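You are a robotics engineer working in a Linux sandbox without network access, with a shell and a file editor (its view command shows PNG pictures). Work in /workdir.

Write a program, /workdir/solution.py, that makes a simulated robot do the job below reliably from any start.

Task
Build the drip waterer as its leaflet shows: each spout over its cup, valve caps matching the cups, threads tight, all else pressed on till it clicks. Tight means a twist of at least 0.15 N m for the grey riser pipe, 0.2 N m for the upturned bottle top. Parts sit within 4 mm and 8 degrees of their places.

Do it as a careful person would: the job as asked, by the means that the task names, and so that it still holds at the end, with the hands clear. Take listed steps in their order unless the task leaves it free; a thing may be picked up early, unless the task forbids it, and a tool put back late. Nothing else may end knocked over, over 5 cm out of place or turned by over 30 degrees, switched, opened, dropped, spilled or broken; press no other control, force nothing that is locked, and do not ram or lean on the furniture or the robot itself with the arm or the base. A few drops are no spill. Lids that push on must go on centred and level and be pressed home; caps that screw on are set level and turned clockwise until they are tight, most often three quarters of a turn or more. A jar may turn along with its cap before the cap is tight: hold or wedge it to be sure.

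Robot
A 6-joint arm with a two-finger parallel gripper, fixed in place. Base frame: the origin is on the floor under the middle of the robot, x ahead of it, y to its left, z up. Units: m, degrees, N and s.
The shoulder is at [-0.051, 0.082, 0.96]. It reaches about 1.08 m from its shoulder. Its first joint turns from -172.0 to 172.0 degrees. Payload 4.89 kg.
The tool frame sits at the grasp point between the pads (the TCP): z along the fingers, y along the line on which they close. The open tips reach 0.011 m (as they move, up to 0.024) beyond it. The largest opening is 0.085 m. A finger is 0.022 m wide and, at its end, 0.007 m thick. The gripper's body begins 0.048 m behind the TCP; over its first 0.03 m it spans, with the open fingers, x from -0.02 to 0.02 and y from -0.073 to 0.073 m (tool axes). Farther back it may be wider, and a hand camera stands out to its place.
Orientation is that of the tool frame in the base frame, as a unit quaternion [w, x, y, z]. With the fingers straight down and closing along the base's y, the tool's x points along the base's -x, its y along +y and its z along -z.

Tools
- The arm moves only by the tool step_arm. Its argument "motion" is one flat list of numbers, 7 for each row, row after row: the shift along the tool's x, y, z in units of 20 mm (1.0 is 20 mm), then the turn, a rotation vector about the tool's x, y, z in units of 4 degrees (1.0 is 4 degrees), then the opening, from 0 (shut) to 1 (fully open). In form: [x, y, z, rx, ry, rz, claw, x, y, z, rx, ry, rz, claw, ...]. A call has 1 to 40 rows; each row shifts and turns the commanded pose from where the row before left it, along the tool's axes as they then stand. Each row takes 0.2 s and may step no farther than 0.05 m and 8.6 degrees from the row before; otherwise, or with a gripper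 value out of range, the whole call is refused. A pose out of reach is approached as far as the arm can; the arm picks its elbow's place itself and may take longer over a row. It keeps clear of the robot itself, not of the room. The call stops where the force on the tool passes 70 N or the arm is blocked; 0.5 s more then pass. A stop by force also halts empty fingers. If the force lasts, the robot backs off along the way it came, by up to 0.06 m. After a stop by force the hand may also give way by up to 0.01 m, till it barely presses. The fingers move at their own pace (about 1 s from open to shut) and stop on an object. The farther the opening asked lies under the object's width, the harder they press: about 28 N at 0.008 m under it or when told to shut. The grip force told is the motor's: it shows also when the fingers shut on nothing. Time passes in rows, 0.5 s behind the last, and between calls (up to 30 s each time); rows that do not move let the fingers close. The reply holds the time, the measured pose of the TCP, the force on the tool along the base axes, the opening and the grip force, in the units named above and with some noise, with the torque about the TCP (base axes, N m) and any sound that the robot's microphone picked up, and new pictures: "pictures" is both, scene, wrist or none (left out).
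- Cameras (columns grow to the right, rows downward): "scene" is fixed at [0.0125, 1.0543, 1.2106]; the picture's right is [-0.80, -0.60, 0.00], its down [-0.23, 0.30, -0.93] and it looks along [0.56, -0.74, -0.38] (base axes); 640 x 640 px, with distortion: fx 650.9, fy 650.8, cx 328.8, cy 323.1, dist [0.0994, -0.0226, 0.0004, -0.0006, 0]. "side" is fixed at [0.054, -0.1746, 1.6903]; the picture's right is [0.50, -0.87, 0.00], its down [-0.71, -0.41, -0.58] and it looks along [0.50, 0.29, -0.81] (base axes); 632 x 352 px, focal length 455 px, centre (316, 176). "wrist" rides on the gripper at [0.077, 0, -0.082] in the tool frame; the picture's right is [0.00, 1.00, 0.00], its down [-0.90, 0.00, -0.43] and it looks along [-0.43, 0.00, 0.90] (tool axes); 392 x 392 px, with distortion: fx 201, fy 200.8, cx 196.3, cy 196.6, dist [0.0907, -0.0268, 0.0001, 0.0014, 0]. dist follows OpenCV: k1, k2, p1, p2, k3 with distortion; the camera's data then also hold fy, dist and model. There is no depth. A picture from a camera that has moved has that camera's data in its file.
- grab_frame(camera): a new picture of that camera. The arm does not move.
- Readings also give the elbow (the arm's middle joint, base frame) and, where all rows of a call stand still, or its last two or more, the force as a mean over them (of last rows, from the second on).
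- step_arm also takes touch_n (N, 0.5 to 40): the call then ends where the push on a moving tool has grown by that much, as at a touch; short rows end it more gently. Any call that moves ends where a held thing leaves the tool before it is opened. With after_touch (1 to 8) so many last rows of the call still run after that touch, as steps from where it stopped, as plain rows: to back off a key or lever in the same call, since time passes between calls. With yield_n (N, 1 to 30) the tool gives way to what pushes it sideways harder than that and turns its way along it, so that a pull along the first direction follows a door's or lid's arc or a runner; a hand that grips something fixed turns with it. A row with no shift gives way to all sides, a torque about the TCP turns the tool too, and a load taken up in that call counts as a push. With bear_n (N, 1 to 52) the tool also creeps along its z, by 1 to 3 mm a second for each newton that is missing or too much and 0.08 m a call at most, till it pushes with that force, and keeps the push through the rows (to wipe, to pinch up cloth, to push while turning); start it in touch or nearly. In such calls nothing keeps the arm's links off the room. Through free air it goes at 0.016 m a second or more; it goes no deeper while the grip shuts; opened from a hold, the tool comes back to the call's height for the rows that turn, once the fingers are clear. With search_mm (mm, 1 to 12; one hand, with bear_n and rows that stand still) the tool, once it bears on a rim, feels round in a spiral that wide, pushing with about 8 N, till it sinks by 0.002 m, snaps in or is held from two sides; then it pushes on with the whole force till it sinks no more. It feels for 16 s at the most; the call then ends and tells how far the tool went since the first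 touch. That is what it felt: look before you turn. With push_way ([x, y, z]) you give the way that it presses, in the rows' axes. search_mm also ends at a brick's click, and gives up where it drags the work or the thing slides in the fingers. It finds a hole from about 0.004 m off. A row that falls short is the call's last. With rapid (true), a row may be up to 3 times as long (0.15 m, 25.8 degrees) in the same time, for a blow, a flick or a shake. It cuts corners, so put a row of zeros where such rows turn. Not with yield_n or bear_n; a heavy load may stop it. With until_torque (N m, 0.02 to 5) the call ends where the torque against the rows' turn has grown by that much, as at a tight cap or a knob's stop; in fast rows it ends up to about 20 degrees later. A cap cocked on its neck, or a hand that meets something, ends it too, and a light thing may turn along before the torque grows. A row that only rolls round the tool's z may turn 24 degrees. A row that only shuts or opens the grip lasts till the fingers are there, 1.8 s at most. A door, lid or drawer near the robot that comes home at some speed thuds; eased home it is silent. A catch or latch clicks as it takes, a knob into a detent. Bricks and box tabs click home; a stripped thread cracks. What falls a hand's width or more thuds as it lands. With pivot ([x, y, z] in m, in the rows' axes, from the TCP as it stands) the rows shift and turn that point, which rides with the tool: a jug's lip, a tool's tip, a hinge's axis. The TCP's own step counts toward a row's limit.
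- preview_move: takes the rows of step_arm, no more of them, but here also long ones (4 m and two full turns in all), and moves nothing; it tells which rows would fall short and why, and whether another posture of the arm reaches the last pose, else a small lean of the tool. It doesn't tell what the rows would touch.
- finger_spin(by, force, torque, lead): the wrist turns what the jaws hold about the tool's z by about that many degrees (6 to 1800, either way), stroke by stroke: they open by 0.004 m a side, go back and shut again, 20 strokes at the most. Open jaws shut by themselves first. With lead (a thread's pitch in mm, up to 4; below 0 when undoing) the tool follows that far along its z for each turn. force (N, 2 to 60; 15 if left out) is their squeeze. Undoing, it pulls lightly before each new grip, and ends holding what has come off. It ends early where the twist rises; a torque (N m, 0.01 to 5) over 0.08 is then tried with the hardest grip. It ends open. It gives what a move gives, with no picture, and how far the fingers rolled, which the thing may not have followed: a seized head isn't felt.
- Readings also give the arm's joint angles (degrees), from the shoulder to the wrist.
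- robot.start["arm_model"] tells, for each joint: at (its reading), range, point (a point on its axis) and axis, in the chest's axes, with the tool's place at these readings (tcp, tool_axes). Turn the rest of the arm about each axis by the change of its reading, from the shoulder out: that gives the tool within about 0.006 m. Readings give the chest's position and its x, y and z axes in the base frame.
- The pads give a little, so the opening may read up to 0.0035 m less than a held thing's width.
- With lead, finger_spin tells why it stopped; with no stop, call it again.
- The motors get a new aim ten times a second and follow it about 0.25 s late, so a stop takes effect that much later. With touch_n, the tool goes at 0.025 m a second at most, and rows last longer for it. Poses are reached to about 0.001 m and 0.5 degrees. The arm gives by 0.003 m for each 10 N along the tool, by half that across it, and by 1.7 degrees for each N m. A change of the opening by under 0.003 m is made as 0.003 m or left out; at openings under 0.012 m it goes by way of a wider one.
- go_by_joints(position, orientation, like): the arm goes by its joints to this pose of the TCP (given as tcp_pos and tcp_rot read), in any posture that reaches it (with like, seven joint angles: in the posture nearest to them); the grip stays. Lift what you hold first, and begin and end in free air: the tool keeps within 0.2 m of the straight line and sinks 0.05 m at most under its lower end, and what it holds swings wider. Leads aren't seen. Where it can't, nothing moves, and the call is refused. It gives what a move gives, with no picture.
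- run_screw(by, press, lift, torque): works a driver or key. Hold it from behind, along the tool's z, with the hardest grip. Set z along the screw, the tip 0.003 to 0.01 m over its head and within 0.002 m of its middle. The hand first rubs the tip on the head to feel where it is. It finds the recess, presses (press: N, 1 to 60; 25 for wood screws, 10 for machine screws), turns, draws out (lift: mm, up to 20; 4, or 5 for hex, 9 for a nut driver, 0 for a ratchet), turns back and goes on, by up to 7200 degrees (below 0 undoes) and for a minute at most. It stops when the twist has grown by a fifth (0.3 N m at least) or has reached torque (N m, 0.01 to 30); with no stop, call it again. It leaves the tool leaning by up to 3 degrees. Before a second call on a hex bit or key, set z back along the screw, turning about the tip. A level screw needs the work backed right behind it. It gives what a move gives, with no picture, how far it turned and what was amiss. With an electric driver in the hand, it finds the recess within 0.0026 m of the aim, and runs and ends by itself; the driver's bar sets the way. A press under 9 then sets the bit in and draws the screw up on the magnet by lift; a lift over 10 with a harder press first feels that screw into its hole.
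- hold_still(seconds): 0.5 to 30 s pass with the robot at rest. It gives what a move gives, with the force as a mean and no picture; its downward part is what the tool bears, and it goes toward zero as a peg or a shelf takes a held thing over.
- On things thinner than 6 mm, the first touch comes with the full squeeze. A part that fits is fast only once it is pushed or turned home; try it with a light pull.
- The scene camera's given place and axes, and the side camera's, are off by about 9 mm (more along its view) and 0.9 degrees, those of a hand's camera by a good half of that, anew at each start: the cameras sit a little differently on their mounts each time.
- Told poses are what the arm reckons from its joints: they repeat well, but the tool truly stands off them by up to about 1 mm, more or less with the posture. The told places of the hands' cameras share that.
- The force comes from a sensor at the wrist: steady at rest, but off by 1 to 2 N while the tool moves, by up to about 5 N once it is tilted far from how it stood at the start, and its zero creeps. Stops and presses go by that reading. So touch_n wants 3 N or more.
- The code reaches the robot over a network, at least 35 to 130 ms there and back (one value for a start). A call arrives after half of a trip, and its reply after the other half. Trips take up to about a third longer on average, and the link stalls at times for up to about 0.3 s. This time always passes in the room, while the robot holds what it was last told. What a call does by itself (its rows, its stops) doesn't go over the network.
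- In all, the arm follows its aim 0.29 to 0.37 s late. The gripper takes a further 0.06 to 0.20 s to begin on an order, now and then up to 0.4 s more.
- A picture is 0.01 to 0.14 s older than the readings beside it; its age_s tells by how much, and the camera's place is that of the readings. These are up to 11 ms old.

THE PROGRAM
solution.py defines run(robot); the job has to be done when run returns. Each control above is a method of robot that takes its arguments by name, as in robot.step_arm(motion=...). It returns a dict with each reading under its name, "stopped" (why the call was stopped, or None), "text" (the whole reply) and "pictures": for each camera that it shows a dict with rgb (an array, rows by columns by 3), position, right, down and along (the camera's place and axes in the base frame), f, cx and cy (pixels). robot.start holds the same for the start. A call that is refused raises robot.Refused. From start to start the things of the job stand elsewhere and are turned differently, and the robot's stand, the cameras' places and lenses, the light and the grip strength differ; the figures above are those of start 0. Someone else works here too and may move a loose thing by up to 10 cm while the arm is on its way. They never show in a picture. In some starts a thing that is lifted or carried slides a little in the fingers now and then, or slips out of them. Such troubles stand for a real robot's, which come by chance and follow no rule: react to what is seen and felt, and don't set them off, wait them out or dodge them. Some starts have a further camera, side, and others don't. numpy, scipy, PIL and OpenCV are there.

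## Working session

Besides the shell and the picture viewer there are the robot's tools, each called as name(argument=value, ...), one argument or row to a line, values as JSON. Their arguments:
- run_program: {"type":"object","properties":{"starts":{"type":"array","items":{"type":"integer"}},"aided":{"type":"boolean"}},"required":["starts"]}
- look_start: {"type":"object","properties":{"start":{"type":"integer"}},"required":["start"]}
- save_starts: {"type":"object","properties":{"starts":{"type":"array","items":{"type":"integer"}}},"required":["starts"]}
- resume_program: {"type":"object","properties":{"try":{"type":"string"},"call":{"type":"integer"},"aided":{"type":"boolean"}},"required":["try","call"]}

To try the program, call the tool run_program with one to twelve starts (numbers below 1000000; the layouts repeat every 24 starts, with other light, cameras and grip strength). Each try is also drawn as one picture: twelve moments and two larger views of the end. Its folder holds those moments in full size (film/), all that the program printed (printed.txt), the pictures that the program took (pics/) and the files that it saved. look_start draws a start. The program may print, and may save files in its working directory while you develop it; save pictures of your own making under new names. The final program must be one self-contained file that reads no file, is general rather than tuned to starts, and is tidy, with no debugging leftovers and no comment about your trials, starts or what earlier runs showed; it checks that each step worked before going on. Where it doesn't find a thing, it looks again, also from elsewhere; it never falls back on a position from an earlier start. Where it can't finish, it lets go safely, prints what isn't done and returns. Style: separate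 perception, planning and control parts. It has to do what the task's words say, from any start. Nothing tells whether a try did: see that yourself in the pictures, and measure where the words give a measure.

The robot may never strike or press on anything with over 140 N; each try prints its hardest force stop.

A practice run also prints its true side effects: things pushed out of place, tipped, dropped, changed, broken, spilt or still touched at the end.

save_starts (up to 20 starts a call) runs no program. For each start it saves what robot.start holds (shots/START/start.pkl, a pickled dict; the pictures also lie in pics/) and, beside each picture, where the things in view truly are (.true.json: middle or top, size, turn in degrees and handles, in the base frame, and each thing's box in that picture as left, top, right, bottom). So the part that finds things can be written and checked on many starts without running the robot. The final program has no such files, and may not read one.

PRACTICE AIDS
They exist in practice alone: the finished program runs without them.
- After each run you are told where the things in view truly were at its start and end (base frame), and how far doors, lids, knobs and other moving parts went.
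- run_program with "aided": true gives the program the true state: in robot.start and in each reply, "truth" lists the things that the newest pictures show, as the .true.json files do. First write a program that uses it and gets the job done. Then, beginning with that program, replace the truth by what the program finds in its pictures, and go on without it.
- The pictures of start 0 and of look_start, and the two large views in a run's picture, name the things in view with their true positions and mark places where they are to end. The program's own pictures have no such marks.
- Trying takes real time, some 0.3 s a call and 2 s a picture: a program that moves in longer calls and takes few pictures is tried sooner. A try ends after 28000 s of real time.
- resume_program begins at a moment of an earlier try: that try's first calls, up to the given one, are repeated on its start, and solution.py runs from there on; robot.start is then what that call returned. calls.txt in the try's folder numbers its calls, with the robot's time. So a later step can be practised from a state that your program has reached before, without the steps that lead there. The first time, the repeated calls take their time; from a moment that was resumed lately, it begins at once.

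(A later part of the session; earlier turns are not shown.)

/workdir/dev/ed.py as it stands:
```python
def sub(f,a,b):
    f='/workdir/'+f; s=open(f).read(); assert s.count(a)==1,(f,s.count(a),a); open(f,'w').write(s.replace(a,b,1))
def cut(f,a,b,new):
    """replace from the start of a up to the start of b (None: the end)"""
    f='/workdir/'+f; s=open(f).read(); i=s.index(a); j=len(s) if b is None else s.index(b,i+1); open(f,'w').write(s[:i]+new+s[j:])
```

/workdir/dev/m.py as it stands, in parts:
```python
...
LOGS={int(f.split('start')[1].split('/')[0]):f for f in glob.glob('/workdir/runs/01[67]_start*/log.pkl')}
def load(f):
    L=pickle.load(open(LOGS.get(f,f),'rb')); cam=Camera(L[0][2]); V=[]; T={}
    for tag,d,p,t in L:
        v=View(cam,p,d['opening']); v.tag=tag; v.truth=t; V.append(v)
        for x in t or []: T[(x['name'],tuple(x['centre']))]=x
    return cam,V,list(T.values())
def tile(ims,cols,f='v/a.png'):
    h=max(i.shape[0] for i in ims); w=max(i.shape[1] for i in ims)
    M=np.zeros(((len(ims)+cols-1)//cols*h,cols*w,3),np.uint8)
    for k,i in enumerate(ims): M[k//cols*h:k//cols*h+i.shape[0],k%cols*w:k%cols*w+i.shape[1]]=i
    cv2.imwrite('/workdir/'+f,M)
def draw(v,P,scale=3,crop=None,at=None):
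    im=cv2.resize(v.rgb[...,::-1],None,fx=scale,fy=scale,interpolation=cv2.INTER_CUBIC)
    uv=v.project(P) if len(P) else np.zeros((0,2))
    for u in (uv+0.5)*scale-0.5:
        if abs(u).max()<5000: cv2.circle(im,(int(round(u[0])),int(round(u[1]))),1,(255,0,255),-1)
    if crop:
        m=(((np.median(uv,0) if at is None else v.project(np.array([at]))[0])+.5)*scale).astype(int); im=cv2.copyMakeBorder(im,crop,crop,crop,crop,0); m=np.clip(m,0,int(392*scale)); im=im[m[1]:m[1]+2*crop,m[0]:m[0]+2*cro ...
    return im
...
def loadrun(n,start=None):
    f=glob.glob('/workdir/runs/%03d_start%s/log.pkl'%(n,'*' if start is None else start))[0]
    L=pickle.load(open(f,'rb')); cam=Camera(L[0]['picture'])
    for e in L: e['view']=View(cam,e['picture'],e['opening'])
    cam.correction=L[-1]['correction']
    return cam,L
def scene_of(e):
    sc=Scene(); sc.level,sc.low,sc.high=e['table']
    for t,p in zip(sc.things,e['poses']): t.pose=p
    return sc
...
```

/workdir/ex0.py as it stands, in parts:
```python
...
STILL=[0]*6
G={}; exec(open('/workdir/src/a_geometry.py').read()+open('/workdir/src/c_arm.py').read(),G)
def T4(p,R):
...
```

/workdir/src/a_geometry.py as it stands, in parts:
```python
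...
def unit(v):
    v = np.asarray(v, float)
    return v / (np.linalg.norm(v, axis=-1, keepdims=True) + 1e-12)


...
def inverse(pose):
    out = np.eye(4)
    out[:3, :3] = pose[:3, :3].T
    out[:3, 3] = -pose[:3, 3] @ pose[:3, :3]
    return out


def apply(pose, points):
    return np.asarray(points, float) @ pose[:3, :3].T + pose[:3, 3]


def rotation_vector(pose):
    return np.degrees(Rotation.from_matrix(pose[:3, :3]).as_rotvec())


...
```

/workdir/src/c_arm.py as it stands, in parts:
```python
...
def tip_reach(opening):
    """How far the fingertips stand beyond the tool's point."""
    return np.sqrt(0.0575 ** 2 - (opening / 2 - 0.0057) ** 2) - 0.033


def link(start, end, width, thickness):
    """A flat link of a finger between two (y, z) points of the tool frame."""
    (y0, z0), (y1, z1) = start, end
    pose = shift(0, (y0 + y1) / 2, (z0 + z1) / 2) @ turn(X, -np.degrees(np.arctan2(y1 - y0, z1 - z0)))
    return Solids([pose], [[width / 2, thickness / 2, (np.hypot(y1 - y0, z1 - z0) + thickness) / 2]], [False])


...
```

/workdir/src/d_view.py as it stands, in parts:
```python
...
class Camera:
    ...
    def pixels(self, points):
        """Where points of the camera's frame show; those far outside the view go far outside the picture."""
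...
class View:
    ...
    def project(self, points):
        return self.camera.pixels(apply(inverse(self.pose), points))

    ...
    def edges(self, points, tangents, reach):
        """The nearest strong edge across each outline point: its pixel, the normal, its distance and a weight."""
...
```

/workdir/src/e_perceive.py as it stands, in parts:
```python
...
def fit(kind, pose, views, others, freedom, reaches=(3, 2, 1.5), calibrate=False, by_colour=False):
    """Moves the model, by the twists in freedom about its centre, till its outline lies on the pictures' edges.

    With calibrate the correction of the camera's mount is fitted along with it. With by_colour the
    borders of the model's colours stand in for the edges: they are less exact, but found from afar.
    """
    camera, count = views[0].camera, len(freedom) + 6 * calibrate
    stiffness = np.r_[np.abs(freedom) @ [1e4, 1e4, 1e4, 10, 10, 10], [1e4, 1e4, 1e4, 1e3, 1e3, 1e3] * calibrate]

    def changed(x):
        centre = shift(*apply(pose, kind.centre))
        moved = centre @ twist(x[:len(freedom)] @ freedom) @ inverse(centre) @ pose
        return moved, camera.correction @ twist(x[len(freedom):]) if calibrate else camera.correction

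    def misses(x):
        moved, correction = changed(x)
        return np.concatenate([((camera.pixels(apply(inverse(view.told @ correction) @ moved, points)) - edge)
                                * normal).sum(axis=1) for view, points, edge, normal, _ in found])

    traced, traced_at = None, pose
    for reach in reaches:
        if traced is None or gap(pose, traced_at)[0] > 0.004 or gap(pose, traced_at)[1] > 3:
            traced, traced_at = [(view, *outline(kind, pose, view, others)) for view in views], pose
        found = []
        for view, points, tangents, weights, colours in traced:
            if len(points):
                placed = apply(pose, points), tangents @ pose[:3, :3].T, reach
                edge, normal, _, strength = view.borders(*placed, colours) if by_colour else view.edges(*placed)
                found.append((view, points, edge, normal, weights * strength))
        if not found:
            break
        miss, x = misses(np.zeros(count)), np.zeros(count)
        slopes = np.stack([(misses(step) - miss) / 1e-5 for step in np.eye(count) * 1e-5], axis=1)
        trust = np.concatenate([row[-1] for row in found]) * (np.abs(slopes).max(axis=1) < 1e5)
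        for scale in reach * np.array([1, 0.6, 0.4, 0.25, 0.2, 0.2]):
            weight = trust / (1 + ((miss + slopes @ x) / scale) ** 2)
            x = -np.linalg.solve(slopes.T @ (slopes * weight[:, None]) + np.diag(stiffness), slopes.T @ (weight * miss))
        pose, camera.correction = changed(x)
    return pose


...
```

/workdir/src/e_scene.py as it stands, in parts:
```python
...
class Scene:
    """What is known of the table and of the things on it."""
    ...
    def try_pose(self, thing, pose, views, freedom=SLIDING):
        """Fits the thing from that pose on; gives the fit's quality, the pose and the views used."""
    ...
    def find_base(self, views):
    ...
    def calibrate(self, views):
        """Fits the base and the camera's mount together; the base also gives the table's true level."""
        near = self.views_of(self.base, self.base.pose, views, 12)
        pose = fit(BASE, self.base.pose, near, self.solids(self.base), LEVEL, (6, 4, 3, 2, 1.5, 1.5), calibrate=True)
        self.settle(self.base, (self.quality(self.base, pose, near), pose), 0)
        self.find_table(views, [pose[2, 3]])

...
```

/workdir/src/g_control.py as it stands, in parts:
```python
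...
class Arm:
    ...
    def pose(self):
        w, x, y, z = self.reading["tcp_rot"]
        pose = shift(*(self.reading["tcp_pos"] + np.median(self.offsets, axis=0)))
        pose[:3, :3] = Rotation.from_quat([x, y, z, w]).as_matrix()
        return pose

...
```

View /workdir/v/a.png

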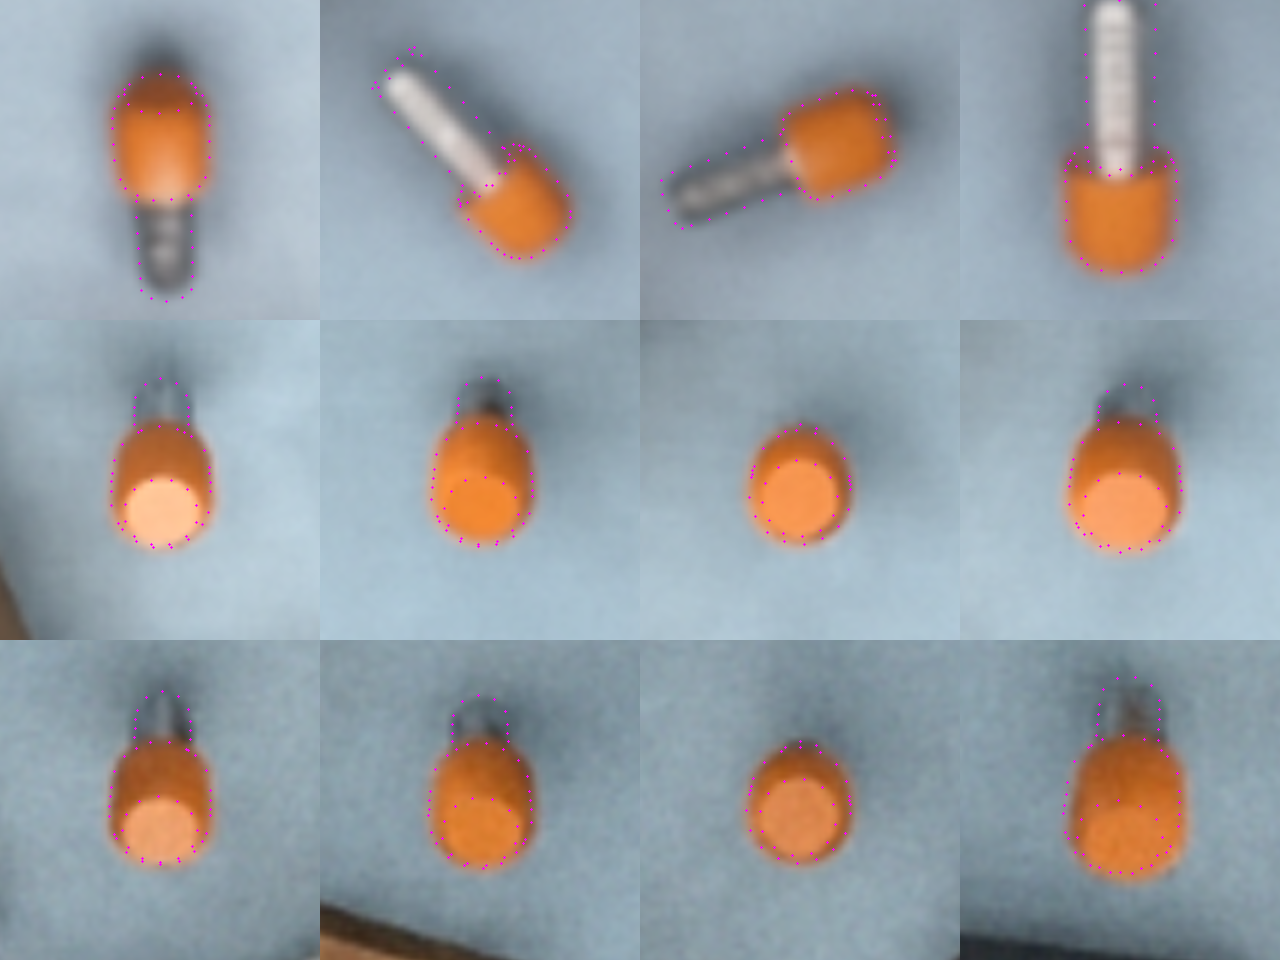

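```bash
cd /workdir; cat > dev/r4.py <<'E'
exec(open('/workdir/dev/m.py').read())
ims=[]
for r,s in ((20,3),(20,4),(20,1)):
    cam,L=loadrun(r,s); v=L[6]['view']; o=L[6]['opening']; i=o/2; t=tip_reach(o); print(o,t,cam.correction[:3,3]*1000,rotation_vector(cam.correction))
    for sg in (-1,1):
        C=np.array([(0.011,i+0.007,t-0.03),(0.011,i+0.007,t),(0.011,i,t),(-0.011,i,t),(-0.011,i,t-0.03)])*[1,sg,1]
        P=np.concatenate([np.linspace(a,b,8) for a,b in zip(C,C[1:])])
        ims.append(draw(v,apply(v.tool,P),6,230))
tile([ims[i] for i in (0,2,4,1,3,5)],3)
E
python dev/r4.py
```

```text
0.085 0.011181557238286656 [ 1.5207 -1.5919  6.0119] [ 0.1578 -0.3363  0.0036]
0.085 0.011181557238286656 [2.1099 3.7952 1.8935] [-0.3376 -0.2274 -0.0103]
0.085 0.011181557238286656 [ 3.2126  0.1901 -1.0648] [ 0.1843  0.0345 -0.0102]
```

View /workdir/v/a.png

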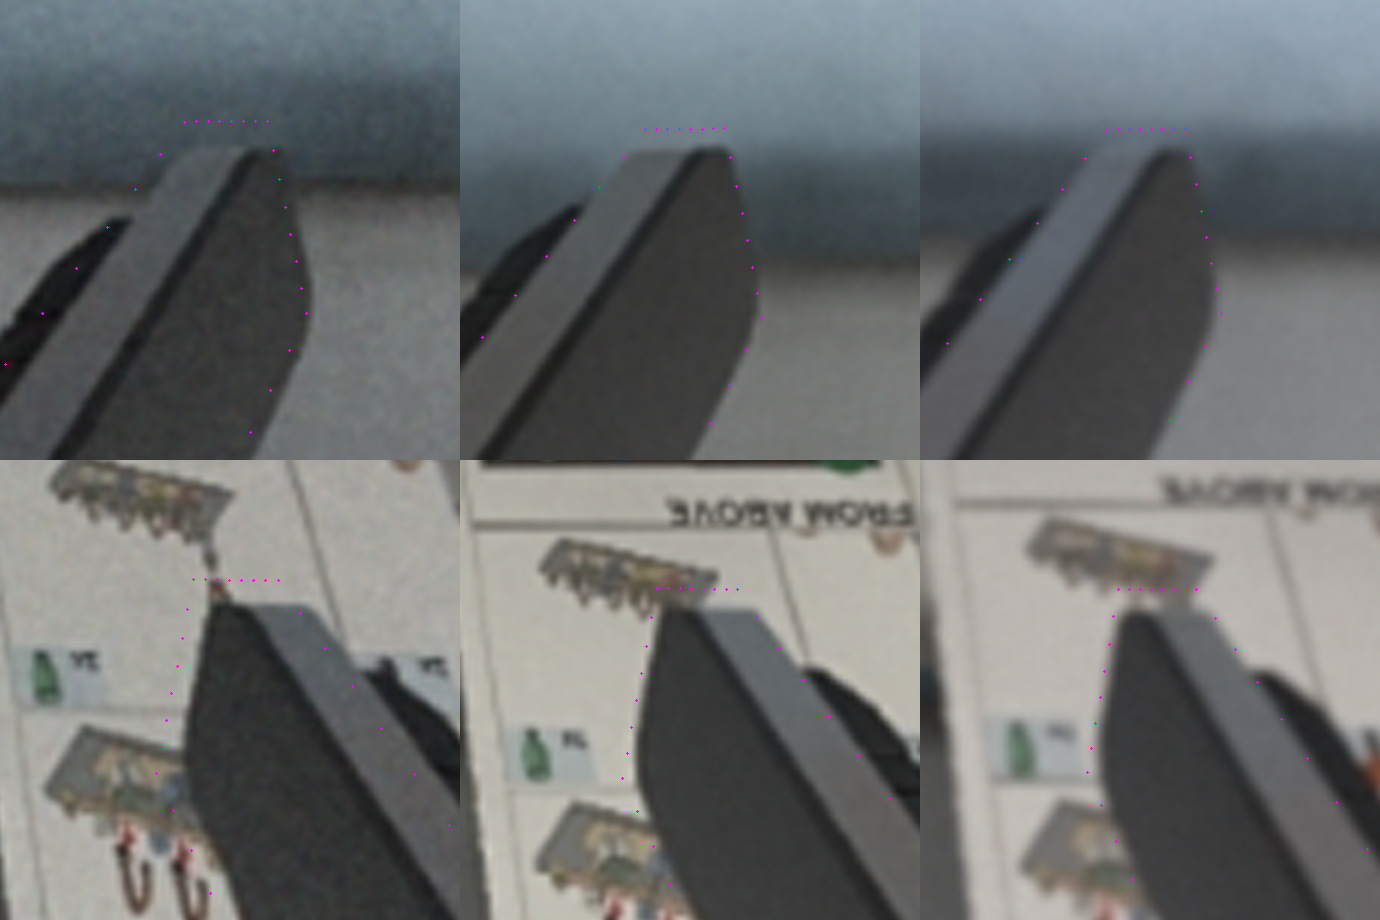

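```bash
cd /workdir; cat > dev/r5.py <<'E'
exec(open('/workdir/dev/m.py').read())
from scipy.optimize import least_squares
D=[]
for r,s in ((18,0),(20,1),(20,2),(20,3),(20,4)):
    cam,L=loadrun(r,s); V=[e['view'] for e in L[:15]]; sc=scene_of(L[15]); D.append((s,cam,V,sc.base.pose,[t for t in L[8]['truth']+L[10]['truth'] if 'base' in t['name']]))
for s in sorted(LOGS):
    cam,V,T=load(s); sc=Scene(); U=[v for v in V if v.tag!='cal']; sc.level=0.73; sc.find_base(U); sc.calibrate(V); D.append((s,cam,V,sc.base.pose,[t for t in T if 'base' in t['name']]))
pickle.dump([(s,c.correction,P) for s,c,V,P,T in D],open('dev/cal2.pkl','wb'))
def wires(p):
    near,far,inner,outer,tip=p/1000; P=[];T=[]
    for sg in (-1,1):
        C=np.array([(near,outer,tip-0.010),(near,outer,tip),(near,inner,tip),(far,inner,tip),(far,inner,tip-0.025)])*[1,sg,1]
        for a,b in zip(C,C[1:]): P.append(np.linspace(a,b,7)[1:-1]); T.append(np.tile(unit(b-a),(5,1)))
    return np.concatenate(P),np.concatenate(T)
p=np.array([11,-11,42.5,49.5,8.5])
for it in range(3):
    P,T=wires(p); F=[(s,v,*v.edges(apply(v.tool,P),T@v.tool[:3,:3].T,4)) for s,c,V,_,_ in D for v in V]
    def res(q):
        Q=wires(q)[0]; return np.concatenate([((v.project(apply(v.tool,Q))-e)*n).sum(1)*w for s,v,e,n,o,w in F]+[[(q[0]+q[1])*3]])
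    p=least_squares(res,p,loss='soft_l1').x; print(p)
for s,*_ in D:
    o=np.array([f[4] for f in F if f[0]==s]).reshape(-1,8,5); print(s,np.median(o,axis=(0,2)).round(1))
E
python dev/r5.py
```

```text
[  9.2755 -10.1176  42.2298  50.5468  10.0126]
[  9.098  -10.1441  42.2532  50.7171  10.2061]
[  9.0669 -10.1779  42.2676  50.7475  10.2462]
0 [-0.7 -0.9  0.4  1.  -0.7  0.2  0.4  0.3]
1 [ 0.5 -0.3 -0.5 -0.2  0.2  0.4 -0.4 -0.8]
2 [-0.3 -0.1  0.8  1.1 -1.3 -0.3  0.6  0.4]
3 [ 2.3  0.7 -2.1 -2.5  2.7  0.2 -2.8 -3.2]
4 [-0.2 -0.8 -0.6 -0.1  1.1  0.8 -0.6 -1.1]
50 [ 0.2 -0.8 -0.7 -0.1  0.2  0.6  0.8  0. ]
51 [ 0.8  0.9 -0.3 -0.7 -0.4 -0.6 -0.5 -0.5]
53 [ 0.2 -0.1 -0.4 -0.1 -0.3  0.1  0.2 -0. ]
56 [ 0.4  0.2 -0.  -0.1  0.1 -0.2  0.   0. ]
57 [-0.1  0.5  0.8  0.6 -1.4 -0.6  0.6  0.8]
58 [-0.1 -0.   0.1  0.2  0.2 -0.  -0.2 -0.1]
63 [ 0.6  0.6  0.  -0.3 -0.3 -0.7 -0.5 -0.2]
64 [ 1.   0.7 -0.3 -0.8 -0.1 -0.6 -0.9 -0.6]
65 [ 0.5 -0.4 -0.8 -0.5  1.   0.4 -0.9 -1.2]
66 [ 0.9  0.1 -0.4 -0.5  0.5 -0.  -0.5 -0.5]
67 [ 0.5  0.2  0.1  0.  -0.5 -0.1 -0.1  0. ]
68 [ 0.3 -0.2 -1.1 -0.6  0.7  0.3 -0.2 -0.7]
69 [-0.4 -0.1  0.5  0.6 -0.8 -0.3  0.3  0.4]
71 [ 0.8  1.2  0.3 -0.3 -0.8 -1.  -0.1  0.4]
```

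```bash
cd /workdir; python - <<'E'
exec(open('dev/ed.py').read())
f='src/c_arm.py'
sub(f,'''def link(start''','''def fingertip_edges():
    """Points and tangents of the edges that the camera sees of the tips of the fully open fingers."""
    corners = np.array([(9.1, 50.7, 0.2), (9.1, 50.7, 10.2), (9.1, 42.3, 10.2), (-10.2, 42.3, 10.2),
                        (-10.2, 42.3, -14.8)]) / 1000
    edges = [(a * [1, side, 1], b * [1, side, 1]) for side in (-1, 1) for a, b in zip(corners, corners[1:])]
    return (np.concatenate([np.linspace(a, b, 7)[1:-1] for a, b in edges]),
            np.repeat([unit(b - a) for a, b in edges], 5, axis=0))


def link(start''')
f='src/e_perceive.py'
sub(f,'''    With calibrate the correction of the camera's mount is fitted along with it. With by_colour the
    borders of the model's colours stand in for the edges: they are less exact, but found from afar.''','''    With calibrate the correction of the camera's mount is fitted along with it, helped by the open fingertips.
    With by_colour the borders of the model's colours stand in for the edges: less exact, but found from afar.''')
sub(f,'''        return np.concatenate([((camera.pixels(apply(inverse(view.told @ correction) @ moved, points)) - edge)
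                                * normal).sum(axis=1) for view, points, edge, normal, _ in found])
''','''        frames = [view.told @ correction for view, *_ in found]
        frames = [inverse(frame) @ (view.tool if points is tips else moved) for frame, (view, points, *_) in zip(frames, found)]
        return np.concatenate([((camera.pixels(apply(frame, points)) - edge) * normal).sum(axis=1)
                               for frame, (_, points, edge, normal, _) in zip(frames, found)])
''')
sub(f,'''    traced, traced_at = None, pose
''','''    traced, traced_at, (tips, tip_runs) = None, pose, fingertip_edges()
''')
sub(f,'''                found.append((view, points, edge, normal, weights * strength))
''','''                found.append((view, points, edge, normal, weights * strength))
            if calibrate and reach <= 4:
                edge, normal, _, strength = view.edges(apply(view.tool, tips), tip_runs @ view.tool[:3, :3].T, reach)
                found.append((view, tips, edge, normal, 0.5 * strength))
''')
sub('src/e_scene.py','LEVEL, (6, 4, 3, 2, 1.5, 1.5), calibrate=True)','LEVEL, (6, 4, 4, 3, 2, 1.5, 1.5), calibrate=True)')
E
cat > dev/r6.py <<'E'
exec(open('/workdir/dev/m.py').read())
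OLD={s:(c,P) for s,c,P in pickle.load(open('dev/cal2.pkl','rb'))}
for r,s in ((18,0),(20,1),(20,2),(20,3),(20,4)):
    cam,L=loadrun(r,s); V=[e['view'] for e in L[:15]]; sc=scene_of(L[15]); c0=cam.correction.copy(); P0=sc.base.pose
    for t in sc.things[1:]: t.pose=None
    def score():
        out=[];er=[]
        for k,e in enumerate(L):
            if e['by'][0]=='take' and 'look_at' in L[k-1]['by']:
                s2=scene_of(e); s2.level=sc.level
                p=min((p for p in s2.parts if p.pose is not None),key=lambda p:np.linalg.norm(p.centre-apply(e['view'].tool,[0,0,0.075])))
                W=[x['view'] for x in L[k-3:k+1]]; P=p.pose.copy(); P[2,3]+=sc.level-e['table'][0]
                q,P,_=s2.try_pose(p,P,W); out.append(q)
                T=[t for t in e['truth'] if p.name.split()[0] in t['name'] and 'cap' in t['name'] and 'cap' in p.name]
                if T and q>0.5: er.append(P[:2,3]-T[0]['centre'][:2])
        return np.mean(out).round(3),(np.mean(er,axis=0)*1000).round(1)
    a=score(); sc.calibrate(V); b=score()
    print(s,a,b,'dcorr',((cam.correction-c0)[:3,3]*1000).round(1),rotation_vector(inverse(c0)@cam.correction).round(2),'dbase',((sc.base.pose-P0)[:3,3]*1000).round(1),sc.level,sc.base.quality)
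E
python dev/r6.py
```

```text
0 (np.float64(nan), np.float64(nan)) (np.float64(nan), np.float64(nan)) dcorr [ 0.4  0.3 -0.1] [ 0.04 -0.05 -0.03] dbase [-0.  -0.   0.1] 0.7198350119507706 0.7958134256157722
1 (np.float64(0.664), array([0.4, 0.6])) (np.float64(0.669), array([0.5, 0.5])) dcorr [-0.3  0.3 -0.1] [0.03 0.03 0.02] dbase [ 0.  -0.   0.1] 0.7200039018044158 0.7636234547607837
2 (np.float64(0.639), array([ 0.6, -0.4])) (np.float64(0.637), array([ 0.5, -0.3])) dcorr [ 0.5 -0.1  0.1] [-0.   -0.06 -0.02] dbase [-0.  0. -0.] 0.7199526833002443 0.7459508629594568
3 (np.float64(0.62), array([0.9, 0.4])) (np.float64(0.677), array([ 0.9, -0.2])) dcorr [-1.8  0.1  0.3] [0.02 0.23 0.12] dbase [ 0.   0.1 -0.2] 0.7204446916467749 0.7710134778383242
4 (np.float64(0.659), array([-0.9,  0.1])) (np.float64(0.68), array([-0.7,  0.1])) dcorr [-0.4  0.6  0. ] [0.08 0.05 0.02] dbase [ 0.  -0.   0.1] 0.7197978743040894 0.7929678262192553
numpy/_core/fromnumeric.py:3860: RuntimeWarning: Mean of empty slice.
  return _methods._mean(a, axis=axis, dtype=dtype,
numpy/_core/_methods.py:144: RuntimeWarning: invalid value encountered in scalar divide
  ret = ret.dtype.type(ret / rcount)
```

```bash
cd /workdir; wc -l src/*.py dev/*.py; cat src/a_geometry.py src/a2_shapes.py
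```

```text
   197 src/a2_shapes.py
    95 src/a_geometry.py
   127 src/b_models.py
   106 src/c_arm.py
   172 src/d_view.py
   179 src/e_perceive.py
   178 src/e_scene.py
   249 src/f_plan.py
    78 src/g_control.py
   263 src/h_skills.py
   119 src/i_job.py
     4 dev/b1.py
    24 dev/b2.py
    13 dev/b3.py
    25 dev/b4.py
    22 dev/b5.py
    45 dev/b6.py
    20 dev/b7.py
    25 dev/b8.py
     7 dev/build.py
     5 dev/ed.py
   122 dev/ef.py
    15 dev/h1.py
    50 dev/hooks.py
    22 dev/k1.py
     8 dev/k2.py
    63 dev/m.py
    10 dev/p1.py
    12 dev/p2.py
     5 dev/q1.py
    17 dev/q10.py
     5 dev/q11.py
    11 dev/q12.py
    24 dev/q13.py
    17 dev/q14.py
     9 dev/q15.py
    19 dev/q16.py
    28 dev/q2.py
    10 dev/q3.py
    15 dev/q4.py
     8 dev/q5.py
    17 dev/q6.py
     3 dev/q7.py
    11 dev/q8.py
    32 dev/q9.py
     8 dev/r1.py
     9 dev/r2.py
    15 dev/r3.py
     9 dev/r4.py
    22 dev/r5.py
    18 dev/r6.py
    17 dev/see.py
    16 dev/xhead.py
  2600 total
"""Builds the drip waterer of the leaflet with a six-joint arm and its wrist camera.

The file runs from the general to the particular: geometry, models of the parts and of the
robot, perception, planning, control and, last, the job itself. Lengths are in metres, angles
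in degrees unless a name says otherwise, and poses are 4 x 4 matrices in the robot's base frame.
"""
import functools
import heapq
import itertools
from collections import namedtuple

import cv2
import numpy as np
from scipy.spatial.transform import Rotation

# ======================================================================================
# Geometry
# ======================================================================================

X, Y, Z = np.eye(3)


def unit(v):
    v = np.asarray(v, float)
    return v / (np.linalg.norm(v, axis=-1, keepdims=True) + 1e-12)


def wrap(angle):
    return (angle + 180.0) % 360.0 - 180.0


def shift(x=0.0, y=0.0, z=0.0):
    pose = np.eye(4)
    pose[:3, 3] = x, y, z
    return pose


def turn(axis, angle):
    pose = np.eye(4)
    pose[:3, :3] = cv2.Rodrigues(np.radians(angle) * np.asarray(axis, float))[0]
    return pose


def twist(v):
    """The pose of a shift v[:3] and a rotation vector v[3:] in radians."""
    pose = shift(*v[:3])
    pose[:3, :3] = cv2.Rodrigues(np.array(v[3:], float))[0]
    return pose


def inverse(pose):
    out = np.eye(4)
    out[:3, :3] = pose[:3, :3].T
    out[:3, 3] = -pose[:3, 3] @ pose[:3, :3]
    return out


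def apply(pose, points):
    return np.asarray(points, float) @ pose[:3, :3].T + pose[:3, 3]


def rotation_vector(pose):
    return np.degrees(Rotation.from_matrix(pose[:3, :3]).as_rotvec())


def heading(v):
    return float(np.degrees(np.arctan2(v[1], v[0])))


def angle_between(u, v):
    return float(np.degrees(np.arccos(np.clip(unit(u) @ unit(v), -1, 1))))


def gap(a, b):
    """The distance and the angle between two poses."""
    step = inverse(a) @ b
    return np.linalg.norm(step[:3, 3]), np.linalg.norm(rotation_vector(step))


def blend(a, b, share):
    step = inverse(a) @ b
    return a @ twist(share * np.r_[step[:3, 3], np.radians(rotation_vector(step))])


def along(origin, axis):
    """A pose at origin whose z runs along axis."""
    axis = unit(axis)
    return shift(*origin) @ turn(Z, heading(axis)) @ turn(Y, angle_between(axis, Z))


def flat(x, y, z, yaw=0.0):
    return shift(x, y, z) @ turn(Z, yaw)


FLIP = turn(Y, 180)


# ======================================================================================
# Shapes: what a model is made of, how far it is from a point and how its outline looks
# ======================================================================================

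class Solids:
    """A set of boxes and of cylinders that are round about their own z."""

    def __init__(self, poses=(), halves=(), is_round=()):
        self.poses = np.array(poses, float).reshape(-1, 4, 4)
        self.halves = np.array(halves, float).reshape(-1, 3)
        self.is_round = np.array(is_round, bool)

    @staticmethod
    def join(sets):
        sets = [Solids(), *sets]
        return Solids(*(np.concatenate([getattr(s, key) for s in sets]) for key in ("poses", "halves", "is_round")))

    def moved(self, pose):
        return Solids(pose @ self.poses, self.halves, self.is_round)

    def grown(self, margin):
        return Solids(self.poses, np.maximum(self.halves + margin, 1e-4), self.is_round)

    def only(self, chosen):
        return Solids(self.poses[chosen], self.halves[chosen], self.is_round[chosen])

    def near(self, point, radius):
        return self.only(self.distances([point])[:, 0] < radius)

    def local(self, points):
        return (np.asarray(points, float)[None] - self.poses[:, None, :3, 3]) @ self.poses[:, :3, :3]

    def distances(self, points):
        """Signed distances, solids by points."""
        q = np.abs(self.local(points))
        q[self.is_round, :, :2] = np.linalg.norm(q[self.is_round, :, :2], axis=2, keepdims=True) * [1, -1]
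        q -= self.halves[:, None]
        return np.linalg.norm(np.maximum(q, 0), axis=2) + np.minimum(q.max(axis=2), 0)

    def distance(self, points):
        return self.distances(points).min(axis=0, initial=1.0)

    def hide(self, points, eye):
        """Which of the points the eye cannot see for these solids."""
        if not len(points):
            return np.zeros(0, bool)
        middle = points.mean(axis=0)
        reach = np.linalg.norm(points - middle, axis=1).max() + np.linalg.norm(eye - middle) / 20
        near = self.only(self.distances(np.linspace(middle, eye, 11)).min(axis=1) < reach)
        start = near.local(points)
        ray = near.local([eye]) - start + 1e-9
        low, high = (-near.halves[:, None] - start) / ray, (near.halves[:, None] - start) / ray
        enter, leave = np.minimum(low, high), np.maximum(low, high)
        s, d = start[near.is_round, :, :2], ray[near.is_round, :, :2]
        a, b = (d * d).sum(axis=2), (s * d).sum(axis=2)
        root = b * b - a * ((s * s).sum(axis=2) - near.halves[near.is_round, :1] ** 2)
        root = np.sign(root) * np.sqrt(np.abs(root))
        enter[near.is_round, :, 0], leave[near.is_round, :, 0] = (-b - root) / a, (-b + root) / a
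        return (np.maximum(enter.max(axis=2), 0) < np.minimum(leave.min(axis=2), 1)).any(axis=0)

    def spheres(self):
        """Rows of centre and radius that fill the solids, for collision checks."""
        rows = []
        for pose, half, is_round in zip(self.poses, self.halves, self.is_round):
            radius = max(half.min(), half.max() / 8)
            counts = np.ceil(np.maximum(half - radius, 0) / radius / 0.7 - 1e-6).astype(int) + 1
            grid = np.array(list(itertools.product(*(np.linspace(-1, 1, n) for n in counts))))
            grid *= np.maximum(half - radius, 0)
            if is_round:
                grid[:, :2] *= np.minimum(1, (half[0] - radius) / (np.hypot(*grid[:, :2].T) + 1e-9))[:, None]
            rows.append(np.c_[apply(pose, grid), np.full(len(grid), radius)])
        return np.concatenate(rows)


def cuboid(x, y, z):
    """The solid that spans the given ranges."""
    low, high = np.array([x, y, z], float).T
    return Solids([shift(*(low + high) / 2)], [np.abs(high - low) / 2], [False])


def rod(start, end, radius):
    start, end = np.asarray(start, float), np.asarray(end, float)
    half = np.linalg.norm(end - start) / 2
    return Solids([along((start + end) / 2, end - start)], [[radius, radius, half]], [True])


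class Lathe:
    """A body of revolution about a vertical line; its profile lists (radius, height) from the foot up."""

    def __init__(self, colour, profile, at=(0.0, 0.0), trust=1.0):
        self.colour, self.origin, self.trust = colour, np.array([*at, 0.0]), trust
        self.profile = p = np.array([(0, profile[0][1]), *profile, (0, profile[-1][1])], float)
        step = np.diff(p, axis=0)
        self.lengths = np.linalg.norm(step, axis=1)
        self.normals = np.c_[step[:, 1], -step[:, 0]] / self.lengths[:, None]
        self.solids = Solids.join(rod(self.origin + a[1] * Z, self.origin + b[1] * Z, max(a[0], b[0]) * 0.7
                                      + min(a[0], b[0]) * 0.3) for a, b in zip(p, p[1:]) if b[1] > a[1])
        counts = np.ceil(self.lengths / 0.004).astype(int)
        self.face = np.repeat(np.arange(len(step)), counts)
        self.samples = np.concatenate([a + d * ((np.arange(n) + 0.5) / n)[:, None]
                                       for a, d, n in zip(p, step, counts)])

    @staticmethod
    def spin(profile_vectors, angle):
        r, z = profile_vectors.T
        return np.c_[r * np.cos(angle), r * np.sin(angle), z]

    def unhidden(self, points, eye):
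        probes = points[:, None] + unit(eye - points)[:, None] * np.geomspace(0.002, 0.12, 16)[:, None]
        r, z = self.profile[1:-1].T
        wall = np.interp(probes[..., 2], z + 1e-7 * np.arange(len(z)), r, left=0, right=0)
        return (np.hypot(probes[..., 0], probes[..., 1]) + 0.0005 > wall).all(axis=1)

    def outline(self, eye):
        """Points, tangents (anticlockwise as the eye sees them) and weights of the silhouette and the sharp rims."""
        eye = eye - self.origin
        distance, bearing = np.hypot(eye[0], eye[1]) + 1e-9, np.arctan2(eye[1], eye[0])
        normal = self.normals[self.face]
        cosine = ((self.samples - [0, eye[2]]) * normal).sum(axis=1) / (np.maximum(normal[:, 0], 1e-3) * distance)
        on = (np.abs(cosine) < 0.97) & (normal[:, 0] > 0.2)
        parts = []
        for side in (1, -1):
            angle = bearing + side * np.arccos(cosine[on])
            parts.append((self.spin(self.samples[on], angle), side * self.spin(normal[on, ::-1] * [-1, 1], angle),
                          np.ones(on.sum())))
        for (r, z), below, above in zip(self.profile[1:-1], self.normals, self.normals[1:]):
            if below[0] * above[1] <= below[1] * above[0]:
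                continue
            angle = np.linspace(0, 2 * np.pi, int(np.clip(r / 0.0005, 10, 44)), endpoint=False)
            facing = [n[0] * (distance * np.cos(angle - bearing) - r) + n[1] * (eye[2] - z) > 0 for n in (below, above)]
            weight = (facing[0] != facing[1]) + 0.4 * (facing[0] & facing[1]) * (below @ above < 0.7)
            parts.append((self.spin(np.array([[r, z]] * len(angle)), angle),
                          np.c_[-np.sin(angle), np.cos(angle), 0 * angle] * (2 * facing[1] - 1)[:, None], weight))
        points, tangents, weights = (np.concatenate(column) for column in zip(*parts))
        keep = weights > 0
        keep[keep] = self.unhidden(points[keep], eye)
        return points[keep] + self.origin, tangents[keep], weights[keep] * self.trust

    def skin(self, eye):
        """Points of the surface that face the eye."""
        eye = eye - self.origin
        rows = np.repeat(np.arange(len(self.face)), 5)
        angle = np.arctan2(eye[1], eye[0]) + np.tile([-2.4, -0.8, 0, 0.8, 2.4], len(self.face))
        points, normals = self.spin(self.samples[rows], angle), self.spin(self.normals[self.face[rows]], angle)
        points = points[(normals * unit(eye - points)).sum(axis=1) > 0.4]
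        return points[self.unhidden(points, eye)] + self.origin


class Slab:
    """A box with round holes in its top, given as (x, y, radius); only the rims of its top are traced."""

    def __init__(self, colour, x, y, z, holes=(), trust=1.0, lean=0):
        pose = turn(Y, -lean)
        self.colour, self.solids, self.trust, self.up = colour, cuboid(x, y, z).moved(pose), trust, pose[:3, 2]
        corners = np.array([(x[0], y[0], z[1]), (x[1], y[0], z[1]), (x[1], y[1], z[1]), (x[0], y[1], z[1])])
        points, tangents = [], []
        for a, b in zip(corners, np.roll(corners, -1, axis=0)):
            points.append(np.linspace(a, b, int(np.clip(np.linalg.norm(b - a) / 0.006, 8, 30)))[1:-1])
            tangents.append(np.tile(unit(b - a), (len(points[-1]), 1)))
        angle = np.linspace(0, 2 * np.pi, 32, endpoint=False)
        grid = np.array([(u, v, z[1]) for u in np.linspace(*x, 14)[1:-1] for v in np.linspace(*y, 8)[1:-1]])
        for u, v, radius in holes:
            points.append(np.c_[u + radius * np.cos(angle), v + radius * np.sin(angle), z[1] + 0 * angle])
            tangents.append(np.c_[np.sin(angle), -np.cos(angle), 0 * angle])
            grid = grid[np.hypot(grid[:, 0] - u, grid[:, 1] - v) > radius + 0.003]
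        self.points, self.tangents = apply(pose, np.concatenate(points)), apply(pose, np.concatenate(tangents))
        self.grid = apply(pose, grid)

    def outline(self, eye):
        keep = (np.cross(self.tangents, self.up) * unit(eye - self.points)).sum(axis=1) < 0.02
        return self.points[keep], self.tangents[keep], np.full(keep.sum(), self.trust)

    def skin(self, eye):
        return self.grid


class Tube:
    """A round bar along a path of points."""

    def __init__(self, colour, path, radius, trust=1.0):
        self.colour, self.radius, self.trust = colour, radius, trust
        path = np.array(path, float)
        self.solids = Solids.join(rod(a, b, radius) for a, b in zip(path, path[1:]))
        self.points = np.concatenate([np.linspace(a, b, 2 * n + 1)[1::2] for a, b in zip(path, path[1:])
                                      for n in [int(np.clip(np.linalg.norm(b - a) / 0.004, 1, 24))]])
        self.tangents = unit(np.gradient(self.points, axis=0))

    def outline(self, eye):
        side = np.cross(self.tangents, unit(eye - self.points))
        keep = np.linalg.norm(side, axis=1) > 0.4
        points, tangents, side = self.points[keep], self.tangents[keep], unit(side[keep]) * self.radius
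        return np.r_[points + side, points - side], np.r_[tangents, -tangents], np.full(2 * keep.sum(), self.trust)

    def skin(self, eye):
        return self.points + unit(eye - self.points) * self.radius
```

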